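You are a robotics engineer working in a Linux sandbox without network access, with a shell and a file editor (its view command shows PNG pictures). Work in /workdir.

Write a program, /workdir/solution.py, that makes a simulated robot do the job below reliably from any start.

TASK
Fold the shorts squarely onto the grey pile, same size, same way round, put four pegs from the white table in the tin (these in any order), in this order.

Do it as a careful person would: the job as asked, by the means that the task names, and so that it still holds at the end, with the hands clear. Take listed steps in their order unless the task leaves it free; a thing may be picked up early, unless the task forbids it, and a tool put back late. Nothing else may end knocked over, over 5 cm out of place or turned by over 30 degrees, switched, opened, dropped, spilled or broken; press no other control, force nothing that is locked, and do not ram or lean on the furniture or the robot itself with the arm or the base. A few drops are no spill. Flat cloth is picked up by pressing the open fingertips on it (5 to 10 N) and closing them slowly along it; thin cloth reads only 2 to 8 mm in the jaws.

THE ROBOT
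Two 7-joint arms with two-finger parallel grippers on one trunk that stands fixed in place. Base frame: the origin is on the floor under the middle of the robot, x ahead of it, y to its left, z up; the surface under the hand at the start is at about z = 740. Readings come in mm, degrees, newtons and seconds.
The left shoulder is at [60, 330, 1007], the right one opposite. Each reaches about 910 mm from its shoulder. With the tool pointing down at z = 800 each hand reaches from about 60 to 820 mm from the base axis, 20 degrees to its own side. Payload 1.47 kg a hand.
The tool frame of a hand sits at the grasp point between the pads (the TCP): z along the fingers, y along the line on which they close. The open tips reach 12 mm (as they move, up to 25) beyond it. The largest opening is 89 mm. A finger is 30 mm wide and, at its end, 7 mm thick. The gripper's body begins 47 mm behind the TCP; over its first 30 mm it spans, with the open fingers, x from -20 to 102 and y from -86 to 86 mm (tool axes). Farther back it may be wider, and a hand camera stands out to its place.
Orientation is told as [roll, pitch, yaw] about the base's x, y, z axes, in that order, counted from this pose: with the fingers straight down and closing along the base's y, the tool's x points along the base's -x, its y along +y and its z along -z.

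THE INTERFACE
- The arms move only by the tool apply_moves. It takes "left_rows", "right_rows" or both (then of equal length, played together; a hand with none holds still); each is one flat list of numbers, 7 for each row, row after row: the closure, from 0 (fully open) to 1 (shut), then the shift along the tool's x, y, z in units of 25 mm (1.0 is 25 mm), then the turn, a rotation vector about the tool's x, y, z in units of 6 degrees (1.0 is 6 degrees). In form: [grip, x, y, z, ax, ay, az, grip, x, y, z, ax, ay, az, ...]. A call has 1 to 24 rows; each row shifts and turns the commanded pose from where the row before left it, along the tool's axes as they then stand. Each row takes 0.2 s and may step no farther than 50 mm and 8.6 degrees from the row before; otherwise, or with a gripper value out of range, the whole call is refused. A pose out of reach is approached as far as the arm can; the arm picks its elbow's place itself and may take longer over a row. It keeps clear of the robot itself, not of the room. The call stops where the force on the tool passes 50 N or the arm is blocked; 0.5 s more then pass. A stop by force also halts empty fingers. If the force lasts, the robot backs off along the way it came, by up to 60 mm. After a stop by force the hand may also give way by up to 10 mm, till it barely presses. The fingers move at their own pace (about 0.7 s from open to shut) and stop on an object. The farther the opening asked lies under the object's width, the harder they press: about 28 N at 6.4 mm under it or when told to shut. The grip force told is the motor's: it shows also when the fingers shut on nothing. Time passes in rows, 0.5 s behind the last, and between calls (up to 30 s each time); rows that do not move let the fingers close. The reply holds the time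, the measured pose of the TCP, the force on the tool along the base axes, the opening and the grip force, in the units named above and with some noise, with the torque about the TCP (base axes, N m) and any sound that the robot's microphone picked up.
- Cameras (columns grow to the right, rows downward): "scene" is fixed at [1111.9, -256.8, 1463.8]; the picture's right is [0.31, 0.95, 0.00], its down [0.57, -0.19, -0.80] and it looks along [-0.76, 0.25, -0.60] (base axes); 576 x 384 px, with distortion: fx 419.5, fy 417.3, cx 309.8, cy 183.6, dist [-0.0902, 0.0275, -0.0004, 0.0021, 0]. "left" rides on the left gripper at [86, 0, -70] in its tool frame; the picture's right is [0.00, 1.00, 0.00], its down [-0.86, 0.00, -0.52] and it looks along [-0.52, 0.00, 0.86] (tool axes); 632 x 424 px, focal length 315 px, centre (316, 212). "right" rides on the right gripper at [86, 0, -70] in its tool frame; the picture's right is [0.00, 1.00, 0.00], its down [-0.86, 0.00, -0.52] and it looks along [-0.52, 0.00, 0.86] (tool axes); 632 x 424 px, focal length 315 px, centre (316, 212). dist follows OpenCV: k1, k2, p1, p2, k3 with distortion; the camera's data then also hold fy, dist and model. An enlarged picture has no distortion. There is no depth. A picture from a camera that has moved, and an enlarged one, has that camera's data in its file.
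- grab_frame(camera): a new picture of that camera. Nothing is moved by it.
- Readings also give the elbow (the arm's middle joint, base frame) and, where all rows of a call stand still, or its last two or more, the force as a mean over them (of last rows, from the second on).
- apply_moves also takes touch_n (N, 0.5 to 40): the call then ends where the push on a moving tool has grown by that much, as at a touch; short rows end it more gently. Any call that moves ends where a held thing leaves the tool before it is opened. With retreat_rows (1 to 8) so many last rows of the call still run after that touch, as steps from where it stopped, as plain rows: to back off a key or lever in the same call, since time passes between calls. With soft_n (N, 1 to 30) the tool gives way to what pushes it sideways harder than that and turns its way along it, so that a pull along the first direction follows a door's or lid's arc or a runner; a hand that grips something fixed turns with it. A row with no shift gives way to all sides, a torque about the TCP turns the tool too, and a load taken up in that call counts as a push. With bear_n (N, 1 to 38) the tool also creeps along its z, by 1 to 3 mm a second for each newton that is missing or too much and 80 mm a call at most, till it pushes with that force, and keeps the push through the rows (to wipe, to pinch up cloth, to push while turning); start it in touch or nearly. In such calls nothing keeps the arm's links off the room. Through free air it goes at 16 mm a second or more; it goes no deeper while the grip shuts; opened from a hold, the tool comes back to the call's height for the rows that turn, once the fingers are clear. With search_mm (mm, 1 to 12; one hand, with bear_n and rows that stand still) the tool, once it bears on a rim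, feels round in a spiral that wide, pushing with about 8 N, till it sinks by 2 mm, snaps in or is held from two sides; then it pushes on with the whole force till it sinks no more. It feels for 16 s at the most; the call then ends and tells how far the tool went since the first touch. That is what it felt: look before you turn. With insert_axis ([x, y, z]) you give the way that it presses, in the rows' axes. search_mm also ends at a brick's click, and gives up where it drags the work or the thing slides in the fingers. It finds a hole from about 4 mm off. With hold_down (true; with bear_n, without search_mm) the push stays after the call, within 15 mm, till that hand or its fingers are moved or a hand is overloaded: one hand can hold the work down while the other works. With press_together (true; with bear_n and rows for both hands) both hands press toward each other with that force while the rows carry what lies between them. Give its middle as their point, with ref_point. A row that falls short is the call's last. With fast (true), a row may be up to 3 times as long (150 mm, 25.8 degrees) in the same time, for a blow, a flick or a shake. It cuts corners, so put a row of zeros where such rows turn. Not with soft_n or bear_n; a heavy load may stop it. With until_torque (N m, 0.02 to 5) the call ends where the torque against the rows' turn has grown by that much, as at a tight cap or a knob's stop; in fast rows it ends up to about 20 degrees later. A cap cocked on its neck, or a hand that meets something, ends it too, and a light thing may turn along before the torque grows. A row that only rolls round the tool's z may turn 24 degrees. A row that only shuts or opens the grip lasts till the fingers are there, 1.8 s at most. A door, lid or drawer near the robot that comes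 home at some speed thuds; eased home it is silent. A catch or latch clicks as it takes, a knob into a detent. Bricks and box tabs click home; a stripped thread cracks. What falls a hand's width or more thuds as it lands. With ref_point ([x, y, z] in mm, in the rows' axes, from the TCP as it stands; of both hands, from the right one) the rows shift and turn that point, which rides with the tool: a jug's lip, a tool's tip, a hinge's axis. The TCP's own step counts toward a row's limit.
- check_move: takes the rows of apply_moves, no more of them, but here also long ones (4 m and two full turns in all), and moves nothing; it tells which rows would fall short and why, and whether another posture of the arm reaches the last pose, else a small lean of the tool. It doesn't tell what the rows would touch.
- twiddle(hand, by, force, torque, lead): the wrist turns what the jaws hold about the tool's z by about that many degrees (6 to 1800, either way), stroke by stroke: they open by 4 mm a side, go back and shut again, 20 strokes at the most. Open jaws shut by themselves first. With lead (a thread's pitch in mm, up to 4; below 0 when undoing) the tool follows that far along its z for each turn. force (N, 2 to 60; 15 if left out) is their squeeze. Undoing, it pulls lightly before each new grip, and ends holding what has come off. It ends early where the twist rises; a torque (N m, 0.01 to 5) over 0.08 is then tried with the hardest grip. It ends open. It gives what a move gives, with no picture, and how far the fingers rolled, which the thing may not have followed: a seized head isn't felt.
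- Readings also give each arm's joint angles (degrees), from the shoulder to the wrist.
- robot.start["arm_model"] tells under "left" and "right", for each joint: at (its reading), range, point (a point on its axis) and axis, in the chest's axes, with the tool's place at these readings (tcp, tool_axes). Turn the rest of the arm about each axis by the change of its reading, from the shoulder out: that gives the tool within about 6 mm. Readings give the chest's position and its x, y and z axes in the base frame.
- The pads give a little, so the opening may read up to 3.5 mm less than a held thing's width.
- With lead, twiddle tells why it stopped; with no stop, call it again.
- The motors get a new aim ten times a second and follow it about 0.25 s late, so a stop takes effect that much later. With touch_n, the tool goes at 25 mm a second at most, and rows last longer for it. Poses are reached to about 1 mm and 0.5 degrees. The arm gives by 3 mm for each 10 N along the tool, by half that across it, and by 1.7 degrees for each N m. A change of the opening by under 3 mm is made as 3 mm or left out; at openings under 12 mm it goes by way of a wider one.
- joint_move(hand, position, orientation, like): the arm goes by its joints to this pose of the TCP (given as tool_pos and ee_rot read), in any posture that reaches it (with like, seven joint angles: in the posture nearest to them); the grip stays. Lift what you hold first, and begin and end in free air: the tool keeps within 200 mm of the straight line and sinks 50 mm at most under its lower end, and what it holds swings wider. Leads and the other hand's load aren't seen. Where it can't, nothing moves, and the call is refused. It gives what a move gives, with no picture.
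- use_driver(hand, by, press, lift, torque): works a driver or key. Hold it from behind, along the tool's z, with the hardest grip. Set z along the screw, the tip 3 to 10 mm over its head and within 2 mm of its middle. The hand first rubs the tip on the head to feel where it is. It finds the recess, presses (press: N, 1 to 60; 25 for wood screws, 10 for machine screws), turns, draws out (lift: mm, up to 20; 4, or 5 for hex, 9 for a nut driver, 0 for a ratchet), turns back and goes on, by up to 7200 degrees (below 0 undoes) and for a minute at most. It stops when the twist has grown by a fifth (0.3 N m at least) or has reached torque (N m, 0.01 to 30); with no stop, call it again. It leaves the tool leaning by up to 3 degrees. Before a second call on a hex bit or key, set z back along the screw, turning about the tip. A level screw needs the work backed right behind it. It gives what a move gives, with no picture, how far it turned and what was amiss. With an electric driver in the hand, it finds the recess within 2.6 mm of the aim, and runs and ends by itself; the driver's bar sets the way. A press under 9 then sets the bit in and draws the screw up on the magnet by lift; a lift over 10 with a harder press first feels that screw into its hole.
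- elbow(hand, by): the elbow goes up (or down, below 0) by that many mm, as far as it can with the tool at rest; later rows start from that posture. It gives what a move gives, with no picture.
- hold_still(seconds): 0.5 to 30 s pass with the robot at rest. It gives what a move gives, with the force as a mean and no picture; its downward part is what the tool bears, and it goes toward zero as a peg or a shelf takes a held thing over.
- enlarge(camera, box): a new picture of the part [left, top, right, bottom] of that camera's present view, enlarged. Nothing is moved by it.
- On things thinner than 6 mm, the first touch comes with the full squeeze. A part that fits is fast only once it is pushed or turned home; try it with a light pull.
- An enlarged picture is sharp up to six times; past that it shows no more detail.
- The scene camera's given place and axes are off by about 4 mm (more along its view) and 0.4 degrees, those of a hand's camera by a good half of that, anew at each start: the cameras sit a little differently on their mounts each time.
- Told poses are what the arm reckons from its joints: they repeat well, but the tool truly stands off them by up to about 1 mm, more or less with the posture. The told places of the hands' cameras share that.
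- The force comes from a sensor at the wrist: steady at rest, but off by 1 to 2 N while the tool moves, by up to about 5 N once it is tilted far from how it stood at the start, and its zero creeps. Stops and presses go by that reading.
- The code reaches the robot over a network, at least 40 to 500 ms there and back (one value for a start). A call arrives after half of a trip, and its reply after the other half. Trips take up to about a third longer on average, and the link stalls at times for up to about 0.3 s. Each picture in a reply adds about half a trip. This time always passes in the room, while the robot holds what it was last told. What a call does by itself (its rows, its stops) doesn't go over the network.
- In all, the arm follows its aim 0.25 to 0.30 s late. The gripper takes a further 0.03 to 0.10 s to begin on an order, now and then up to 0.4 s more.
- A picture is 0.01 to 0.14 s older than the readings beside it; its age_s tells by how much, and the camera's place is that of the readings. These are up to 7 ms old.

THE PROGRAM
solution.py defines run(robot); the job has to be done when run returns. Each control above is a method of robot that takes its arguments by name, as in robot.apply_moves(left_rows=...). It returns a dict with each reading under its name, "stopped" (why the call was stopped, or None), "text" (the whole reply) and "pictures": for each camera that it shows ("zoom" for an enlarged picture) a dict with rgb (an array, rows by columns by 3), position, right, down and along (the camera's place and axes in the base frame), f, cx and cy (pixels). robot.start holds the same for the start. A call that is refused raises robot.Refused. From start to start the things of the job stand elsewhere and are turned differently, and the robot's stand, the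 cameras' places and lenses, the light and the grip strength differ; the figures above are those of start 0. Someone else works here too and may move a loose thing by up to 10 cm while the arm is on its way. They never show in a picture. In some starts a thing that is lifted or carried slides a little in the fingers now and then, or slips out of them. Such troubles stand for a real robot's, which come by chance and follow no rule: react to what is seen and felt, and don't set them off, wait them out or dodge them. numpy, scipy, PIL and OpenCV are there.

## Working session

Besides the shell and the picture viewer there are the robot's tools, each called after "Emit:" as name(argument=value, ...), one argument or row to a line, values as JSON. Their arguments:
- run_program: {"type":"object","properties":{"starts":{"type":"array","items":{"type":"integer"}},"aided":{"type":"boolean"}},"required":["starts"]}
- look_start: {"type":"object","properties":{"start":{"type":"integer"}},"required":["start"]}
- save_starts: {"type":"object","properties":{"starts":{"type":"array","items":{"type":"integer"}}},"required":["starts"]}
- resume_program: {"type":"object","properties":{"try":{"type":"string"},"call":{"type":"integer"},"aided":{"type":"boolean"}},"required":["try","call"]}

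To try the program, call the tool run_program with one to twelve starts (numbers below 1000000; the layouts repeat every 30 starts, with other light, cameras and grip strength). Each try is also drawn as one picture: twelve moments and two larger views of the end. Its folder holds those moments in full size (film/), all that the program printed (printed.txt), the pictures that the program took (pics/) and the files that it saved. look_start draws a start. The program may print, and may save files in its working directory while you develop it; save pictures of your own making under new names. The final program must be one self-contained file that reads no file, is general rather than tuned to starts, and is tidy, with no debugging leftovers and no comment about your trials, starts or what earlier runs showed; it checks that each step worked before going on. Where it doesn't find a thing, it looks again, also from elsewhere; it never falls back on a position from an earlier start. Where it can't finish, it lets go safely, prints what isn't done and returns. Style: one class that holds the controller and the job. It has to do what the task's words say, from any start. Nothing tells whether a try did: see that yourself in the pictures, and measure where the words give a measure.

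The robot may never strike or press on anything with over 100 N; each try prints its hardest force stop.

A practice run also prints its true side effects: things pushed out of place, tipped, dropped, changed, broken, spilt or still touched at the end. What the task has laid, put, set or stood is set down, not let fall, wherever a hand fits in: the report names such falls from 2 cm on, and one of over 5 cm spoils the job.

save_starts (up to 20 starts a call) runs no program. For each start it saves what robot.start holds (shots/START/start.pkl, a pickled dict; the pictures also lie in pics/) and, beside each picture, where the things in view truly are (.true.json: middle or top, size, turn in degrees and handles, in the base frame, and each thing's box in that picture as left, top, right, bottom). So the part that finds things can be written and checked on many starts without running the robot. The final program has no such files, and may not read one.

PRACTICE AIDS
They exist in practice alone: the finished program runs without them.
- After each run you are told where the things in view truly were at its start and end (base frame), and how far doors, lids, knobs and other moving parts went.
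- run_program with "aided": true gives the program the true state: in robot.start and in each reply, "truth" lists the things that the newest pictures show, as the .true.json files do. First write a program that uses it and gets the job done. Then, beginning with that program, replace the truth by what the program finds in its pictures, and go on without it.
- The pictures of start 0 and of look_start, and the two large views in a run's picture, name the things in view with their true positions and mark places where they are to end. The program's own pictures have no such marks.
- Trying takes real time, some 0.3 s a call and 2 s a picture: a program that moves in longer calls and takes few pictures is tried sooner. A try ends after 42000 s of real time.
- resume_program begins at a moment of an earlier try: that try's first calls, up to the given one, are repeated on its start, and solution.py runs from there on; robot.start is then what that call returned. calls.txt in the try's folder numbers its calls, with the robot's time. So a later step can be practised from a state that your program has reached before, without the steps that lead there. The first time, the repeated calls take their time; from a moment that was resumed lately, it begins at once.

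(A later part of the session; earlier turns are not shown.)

View /workdir/tmp/a.png

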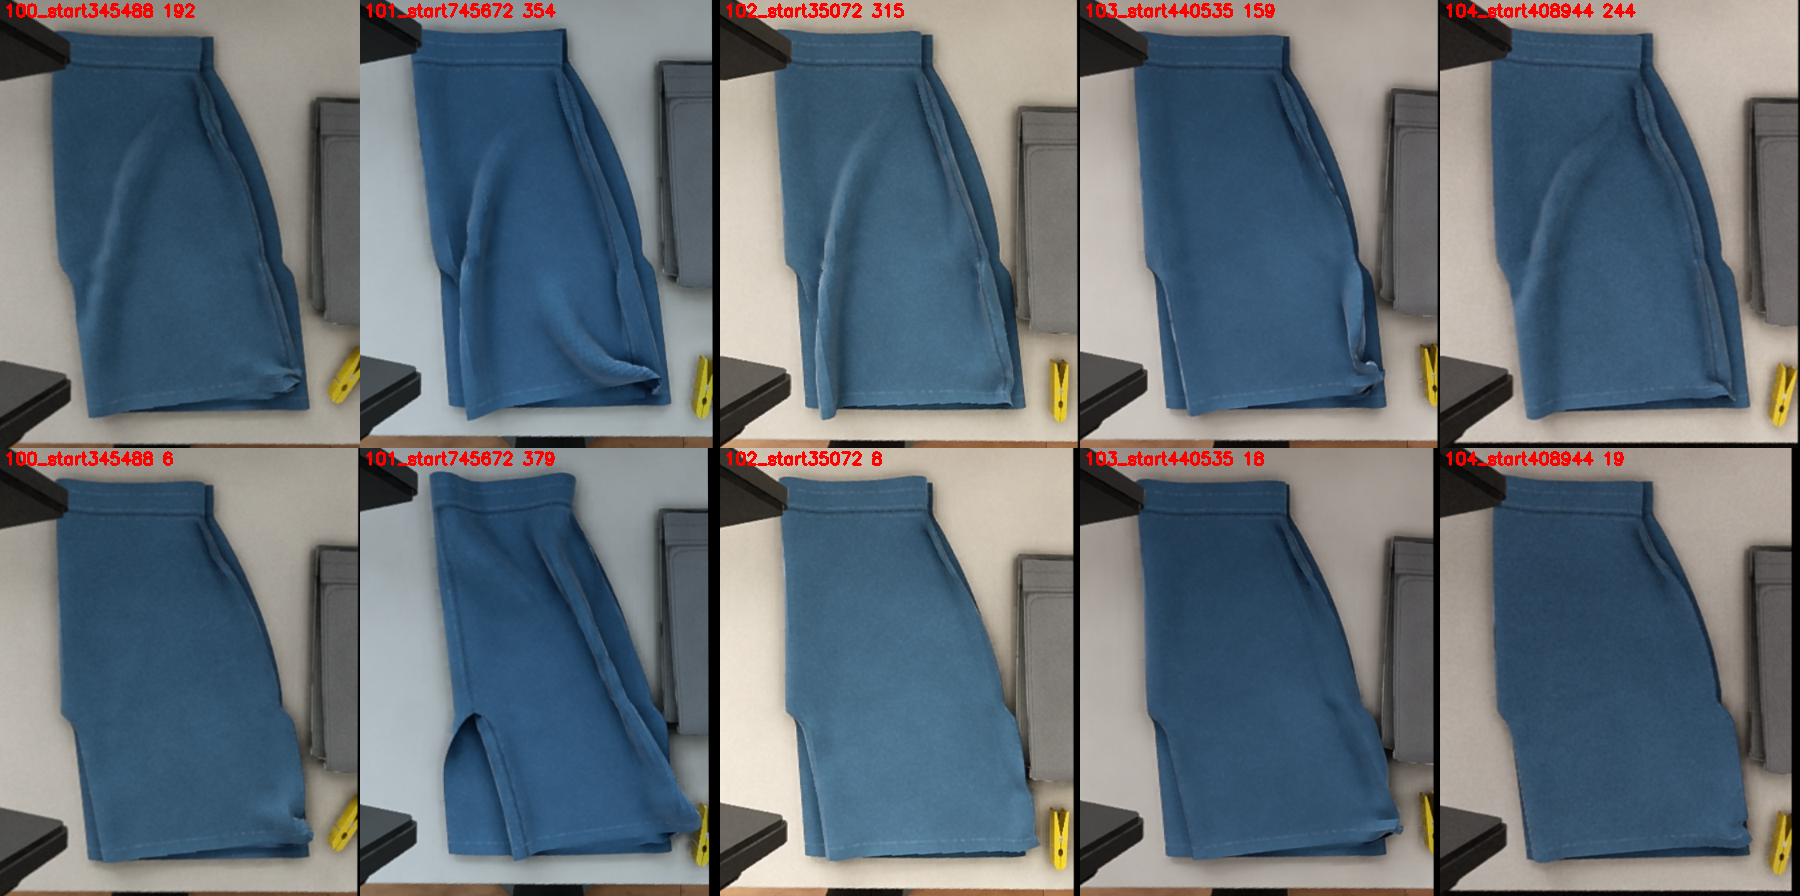

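```bash
cd /workdir; cmp solution.py src/sol_v14.py && echo solution_is_v14; cmp solution.py runs/094_start345488/solution.py && echo same_as_094; diff src/sol_v14.py src/sol.py
```

```text
solution_is_v14
same_as_094
623c623
<         def over(inset, height):
---
>         def over(inset, rise):
625,626c625,626
<             for hand, x in (('left', 40), ('right', -170)):
<                 spot = place_in(half, x, self.edges(half, x)[0] + inset, TABLE + height)
---
>             for hand, x, height in (('left', 40, 17 + inset / 40), ('right', -170, 16)):
>                 spot = place_in(half, x, self.edges(half, x)[0] + inset, TABLE + height + rise)
631,633c631,633
<         self.go(over(170, 110), over(170, 35))
<         self.go(*[over(inset, 13) for inset in np.linspace(170, 18, 5)], step=15)
<         self.go(over(18, 130))
---
>         self.go(over(170, 95), over(170, 20))
>         self.go(*[over(inset, 0) for inset in np.linspace(170, 18, 5)], step=15)
>         self.go(over(18, 115))
```

```bash
cd /workdir; cp src/sol.py src/sol_v15_unused.py; cp src/sol_v14.py src/sol.py; cmp solution.py runs/094_start345488/solution.py && echo solution_is_tested_file; cat tmp/pp.py; for s in 12939 345488 408944 566055 6985 745672 12930 616909 35072 440535 85576 168654; do echo == $s; python tmp/pp.py 094_start$s tmp/p_$s.png | cut -c1-200; done
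```

```text
solution_is_tested_file
import sys,glob,json,cv2,numpy as np
sys.path.insert(0,'/workdir/src')
from sol import *
class R: start={'left_finger_gap':60,'right_finger_gap':60}
j=Job(R)
def load(f):
    p=json.load(open(f[:-3]+'json')); p['rgb']=cv2.imread(f)[...,::-1].copy(); return p
d=glob.glob('runs/'+sys.argv[1])[0]
fs=sorted(glob.glob(d+'/pics/*.png'))[3:]; cams=''.join(f.split('_')[-1][0] for f in fs); k=cams.index('l',cams.index('lrrr')+1)
t=[]
for f in fs[k:]:
    p=load(f); cam=f.split('_')[-1][:-4]; v=j.sort_pixels(p,cam)
    print(f.split('/')[-1],np.round(p['position']).astype(int).tolist(),[(g['centre'].round().astype(int).tolist(),int(g['size'][0])) for g in j.find_pegs(v)])
    im=cv2.resize(p['rgb'][...,::-1],(316,212)).copy(); cv2.putText(im,f.split('/')[-1][:5],(4,16),0,0.55,(0,0,255),2); t.append(im)
while len(t)%6: t.append(t[0]*0)
cv2.imwrite(sys.argv[2],np.vstack([np.hstack(t[i:i+6]) for i in range(0,len(t),6)]))
== 12939
091_left.png [470, 338, 1188] [([308, 362], 69), ([298, 439], 69)]
096_right.png [374, -398, 1188] [([245, -418], 66), ([270, -312], 67)]
099_right.png [347, -422, 946] [([241, -417], 70), ([269, -312], 70)]
114_left.png [398, 374, 959] [([298, 439], 73), ([309, 361], 72)]
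121_left.png [489, 403, 1047] []
131_left.png [368, 389, 963] [([296, 437], 72)]
138_left.png [486, 401, 1048] []
147_left.png [354, -308, 963] [([271, -317], 71)]
155_left.png [466, 421, 1048] []
158_left.png [431, 8, 963] [([346, 5], 72), ([394, -61], 73)]
165_left.png [470, 423, 1050] [([492, 243], 34), ([460, 247], 41)]
172_left.png [488, 405, 1048] []
176_left.png [471, 338, 1188] [([390, -50], 33)]
179_left.png [733, 184, 1188] []
183_right.png [373, -399, 1189] [([393, -57], 63)]
187_right.png [401, -92, 1188] [([391, -56], 64)]
190_right.png [733, -304, 1189] []
194_left.png [383, -137, 962] [([389, -57], 72)]
202_left.png [464, 424, 1048] [([489, 241], 41), ([456, 244], 46)]
210_left.png [489, 405, 1048] []
211_left.png [489, 405, 1048] []
== 345488
104_left.png [516, 389, 1188] [([256, 319], 71), ([410, 433], 69)]
108_right.png [426, -347, 1188] [([313, -362], 69), ([325, -292], 69)]
112_right.png [286, 400, 962] [([255, 325], 75)]
127_right.png [402, -363, 959] [([311, -360], 72), ([326, -289], 73)]
143_left.png [386, 514, 964] [([413, 434], 70)]
150_left.png [539, 450, 1049] []
159_left.png [397, -338, 963] [([319, -292], 70)]
166_left.png [532, 449, 1048] [([356, 444], 36)]
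175_left.png [480, 29, 963] [([388, 25], 70), ([474, 26], 32)]
182_left.png [513, 469, 1048] [([578, 301], 53)]
186_left.png [580, 30, 963] [([493, 26], 70)]
192_left.png [515, 470, 1050] []
199_left.png [537, 451, 1048] [([568, 305], 70)]
202_left.png [516, 389, 1188] [([570, 304], 67)]
205_left.png [779, 237, 1188] [([570, 305], 68)]
210_right.png [426, -346, 1188] []
213_right.png [452, -43, 1188] []
216_right.png [786, -252, 1188] []
221_left.png [636, 251, 963] [([567, 306], 70)]
227_left.png [511, 475, 1048] [([518, 296], 38)]
235_left.png [537, 451, 1048] []
236_left.png [537, 451, 1048] []
== 408944
091_left.png [469, 392, 1188] [([212, 457], 70), ([296, 409], 65)]
096_right.png [373, -344, 1188] [([237, -461], 64), ([246, -277], 66)]
099_right.png [309, -407, 960] [([236, -462], 69)]
106_right.png [307, -409, 960] [([252, -395], 67)]
108_right.png [330, -340, 952] [([253, -395], 70), ([240, -277], 58)]
124_left.png [218, 554, 948] [([346, 24], 72), ([295, 410], 71), ([211, 457], 72)]
131_left.png [481, 453, 1049] [([324, 452], 36)]
138_left.png [386, 400, 958] [([293, 410], 70)]
145_left.png [481, 453, 1049] [([310, 473], 33), ([316, 441], 45)]
154_left.png [331, -297, 963] [([247, -282], 71)]
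161_left.png [462, 474, 1048] [([463, 350], 32)]
167_left.png [461, 474, 1049] [([462, 345], 31)]
177_left.png [415, -31, 1188] [([344, 31], 68), ([538, 283], 70)]
180_left.png [430, 30, 962] [([345, 30], 70)]
187_left.png [461, 474, 1049] [([460, 294], 39)]
194_left.png [480, 454, 1048] [([540, 281], 73)]
198_left.png [470, 392, 1188] [([538, 283], 72)]
201_left.png [732, 236, 1188] [([538, 282], 71)]
205_right.png [372, -344, 1188] []
208_right.png [399, -40, 1188] []
212_right.png [733, -253, 1188] []
216_left.png [601, 226, 963] [([539, 282], 70)]
223_left.png [457, 479, 1048] [([460, 310], 42)]
230_left.png [480, 454, 1048] []
231_left.png [481, 454, 1048] []
== 566055
078_left.png [511, 443, 1188] [([238, 530], 71), ([339, 534], 70)]
083_right.png [415, -289, 1188] [([312, -364], 67), ([316, -249], 67)]
088_left.png [253, 613, 963] [([240, 524], 72), ([340, 529], 72)]
095_left.png [523, 510, 1049] [([332, 517], 49)]
105_left.png [410, 577, 964] [([340, 531], 72)]
112_left.png [525, 510, 1048] [([345, 496], 31)]
121_left.png [277, -410, 983] [([340, -247], 36), ([316, -365], 71)]
129_left.png [504, 528, 1048] []
132_left.png [398, -243, 962] [([319, -247], 71)]
139_left.png [505, 525, 1050] [([501, 358], 46)]
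147_left.png [522, 506, 1048] [([483, 395], 72)]
151_left.png [511, 444, 1188] [([481, 396], 72)]
154_left.png [774, 288, 1188] [([480, 401], 74)]
158_right.png [415, -289, 1189] []
162_right.png [442, 12, 1188] []
165_right.png [776, -200, 1188] []
169_left.png [522, 321, 963] [([486, 396], 73)]
176_left.png [502, 536, 1049] []
184_left.png [523, 505, 1048] []
185_left.png [523, 506, 1048] []
== 6985
091_left.png [624, 186, 1188] [([402, 248], 55), ([487, 227], 70)]
095_right.png [529, -553, 1188] [([415, -507], 69), ([394, -577], 67)]
099_right.png [500, -492, 964] [([391, -579], 71), ([412, -507], 69)]
114_right.png [477, -556, 963] [([391, -579], 71)]
130_left.png [485, 221, 963] [([398, 250], 71), ([488, 228], 72)]
137_left.png [632, 256, 1047] [([452, 252], 36), ([499, -49], 72)]
146_left.png [521, 306, 963] [([604, -53], 66), ([489, 228], 71)]
152_left.png [630, 248, 1048] [([448, 246], 37), ([500, -53], 71), ([596, -44], 64)]
161_left.png [584, -51, 963] [([500, -50], 71)]
168_left.png [611, 234, 1048] []
177_left.png [683, -48, 962] [([598, -50], 70)]
185_left.png [610, 237, 1048] []
187_left.png [630, 256, 1048] [([515, -23], 73)]
190_left.png [624, 187, 1188] [([515, -21], 67)]
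193_left.png [831, 56, 1189] []
198_right.png [529, -552, 1188] []
201_right.png [559, -251, 1188] [([514, -16], 70)]
204_right.png [865, -452, 1195] []
208_left.png [576, 40, 964] [([514, -19], 72)]
214_left.png [611, 234, 1047] []
222_left.png [631, 256, 1049] []
223_left.png [631, 256, 1049] []
== 745672
090_left.png [566, 496, 1188] [([386, 535], 70), ([325, 580], 70)]
094_right.png [467, -236, 1188] [([342, -189], 63), ([387, -311], 69)]
098_left.png [436, 467, 963] [([323, 583], 72), ([385, 536], 72)]
106_left.png [583, 558, 1048] [([320, 573], 55), ([402, 557], 36)]
115_left.png [335, 664, 963] [([324, 579], 71)]
122_left.png [581, 556, 1048] [([398, 557], 38)]
132_left.png [426, -204, 963] [([346, -189], 71), ([386, -309], 65)]
140_left.png [561, 576, 1048] []
143_left.png [458, -342, 970] [([389, -308], 71)]
151_left.png [562, 577, 1046] [([579, 396], 35), ([545, 396], 36)]
159_left.png [582, 557, 1048] [([494, 337], 71)]
162_left.png [566, 496, 1188] [([495, 337], 71)]
166_left.png [814, 338, 1191] []
170_right.png [468, -236, 1188] []
173_right.png [496, 62, 1188] [([497, 337], 70)]
176_right.png [823, -151, 1190] []
181_left.png [565, 286, 962] [([495, 339], 72)]
188_left.png [554, 583, 1048] []
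195_left.png [582, 557, 1048] []
196_left.png [582, 557, 1048] []
== 12930
089_left.png [573, 342, 1188] [([403, 367], 67), ([394, 434], 71)]
094_right.png [472, -394, 1188] [([299, -215], 72), ([359, -437], 66)]
097_right.png [431, -392, 963] [([356, -439], 71)]
104_right.png [430, -394, 962] [([398, -374], 52)]
106_right.png [470, -330, 963] [([295, -219], 68), ([406, -370], 70)]
123_left.png [488, 384, 963] [([393, 435], 71), ([403, 367], 72)]
130_left.png [582, 408, 1049] [([398, 413], 46)]
139_left.png [432, 511, 962] [([392, 433], 71)]
146_left.png [584, 408, 1048] [([408, 398], 44)]
155_left.png [293, -300, 963] [([300, -217], 71)]
163_left.png [562, 427, 1051] [([560, 244], 39)]
171_left.png [532, 9, 962] [([446, 12], 71)]
178_left.png [561, 424, 1049] []
186_left.png [582, 405, 1048] []
187_left.png [582, 405, 1048] []
== 616909
081_left.png [568, 339, 1188] [([375, 404], 70), ([435, 404], 70)]
086_right.png [471, -398, 1188] [([359, -420], 68), ([375, -334], 67)]
089_right.png [432, -462, 963] [([375, -334], 71), ([357, -418], 70)]
105_right.png [456, -356, 963] [([374, -334], 70)]
121_left.png [378, 490, 962] [([378, 406], 73), ([440, 407], 74)]
128_left.png [581, 403, 1048] [([404, 401], 57)]
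137_left.png [435, 490, 963] [([438, 406], 73)]
144_left.png [589, 404, 1048] []
153_left.png [528, 11, 963] [([444, 9], 73)]
160_left.png [561, 423, 1049] [([545, 242], 31)]
169_left.png [628, 8, 963] [([544, 9], 73)]
176_left.png [630, 9, 963] [([616, 16], 47)]
178_left.png [700, 18, 964] [([627, 16], 74)]
185_left.png [562, 423, 1048] [([563, 240], 40)]
192_left.png [583, 404, 1048] []
193_left.png [583, 404, 1048] []
== 35072
065_left.png [512, 383, 1188] [([295, 417], 65), ([454, 416], 64)]
070_right.png [414, -352, 1188] [([300, -286], 64), ([315, -371], 64)]
073_right.png [402, -367, 962] [([300, -287], 69), ([313, -370], 68)]
090_left.png [385, 410, 958] [([20, 704], 34), ([293, 419], 70)]
097_left.png [600, 458, 1049] [([497, 447], 159)]
107_left.png [523, 366, 963] [([453, 419], 70)]
114_left.png [601, 462, 1048] [([433, 459], 48)]
123_left.png [385, -289, 963] [([298, -289], 69)]
131_left.png [580, 480, 1046] [([596, 309], 39)]
140_left.png [475, 28, 964] [([386, 25], 69)]
146_left.png [580, 477, 1049] [([615, 305], 30), ([582, 303], 34)]
154_left.png [601, 460, 1047] []
155_left.png [601, 460, 1047] []
== 440535
093_left.png [518, 442, 1188] [([245, 522], 71), ([345, 528], 69)]
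098_right.png [424, -292, 1188] [([315, -362], 67), ([319, -246], 67)]
101_right.png [365, -291, 963] [([314, -365], 71), ([304, -245], 41)]
118_left.png [262, 605, 963] [([244, 522], 70), ([342, 527], 71)]
125_left.png [535, 500, 1049] [([344, 501], 58)]
134_left.png [418, 570, 962] [([341, 528], 70)]
141_left.png [532, 501, 1048] []
150_left.png [403, -239, 963] [([318, -250], 71)]
157_left.png [513, 518, 1047] [([516, 344], 37)]
166_left.png [481, 50, 963] [([394, 48], 70)]
173_left.png [516, 519, 1049] [([502, 344], 30)]
181_left.png [535, 501, 1048] []
182_left.png [535, 501, 1048] []
== 85576
056_left.png [608, 334, 1189] [([375, 397], 46), ([462, 356], 67)]
061_right.png [516, -402, 1189] [([381, -317], 68), ([462, -354], 68)]
064_right.png [467, -323, 963] [([382, -318], 71), ([465, -354], 72)]
080_right.png [465, -442, 960] [([486, 17], 66), ([465, -349], 71)]
097_left.png [432, 461, 962] [([368, 390], 72), ([464, 356], 71)]
104_left.png [631, 421, 1048] []
113_left.png [545, 337, 963] [([462, 356], 71)]
120_left.png [631, 419, 1048] [([469, 404], 60)]
130_left.png [571, 9, 962] [([490, 8], 72)]
137_left.png [608, 439, 1047] [([623, 262], 42)]
146_left.png [672, 10, 963] [([590, 7], 71)]
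152_left.png [610, 438, 1048] [([626, 264], 40)]
160_left.png [632, 420, 1048] []
161_left.png [632, 420, 1048] []
== 168654
057_left.png [458, 487, 1188] [([366, 558], 69), ([442, 560], 67)]
061_right.png [364, -244, 1189] [([205, -148], 70), ([258, -229], 67)]
066_left.png [446, 589, 963] [([366, 556], 72), ([442, 558], 71)]
073_left.png [445, 589, 962] [([385, 480], 71), ([442, 558], 72)]
077_left.png [455, 642, 964] [([388, 482], 63), ([442, 560], 70)]
084_left.png [588, 570, 1048] [([420, 514], 38), ([415, 548], 44)]
094_left.png [454, 646, 962] [([389, 484], 61)]
096_left.png [466, 520, 963] [([385, 480], 70)]
103_left.png [588, 571, 1047] [([419, 514], 38), ([414, 548], 43)]
113_left.png [202, -234, 964] [([205, -151], 70), ([258, -232], 71)]
121_left.png [560, 587, 1046] []
130_left.png [339, -206, 963] [([260, -232], 70)]
138_left.png [560, 588, 1047] [([617, 415], 36), ([580, 411], 42)]
146_left.png [584, 571, 1048] []
147_left.png [584, 571, 1048] []
```

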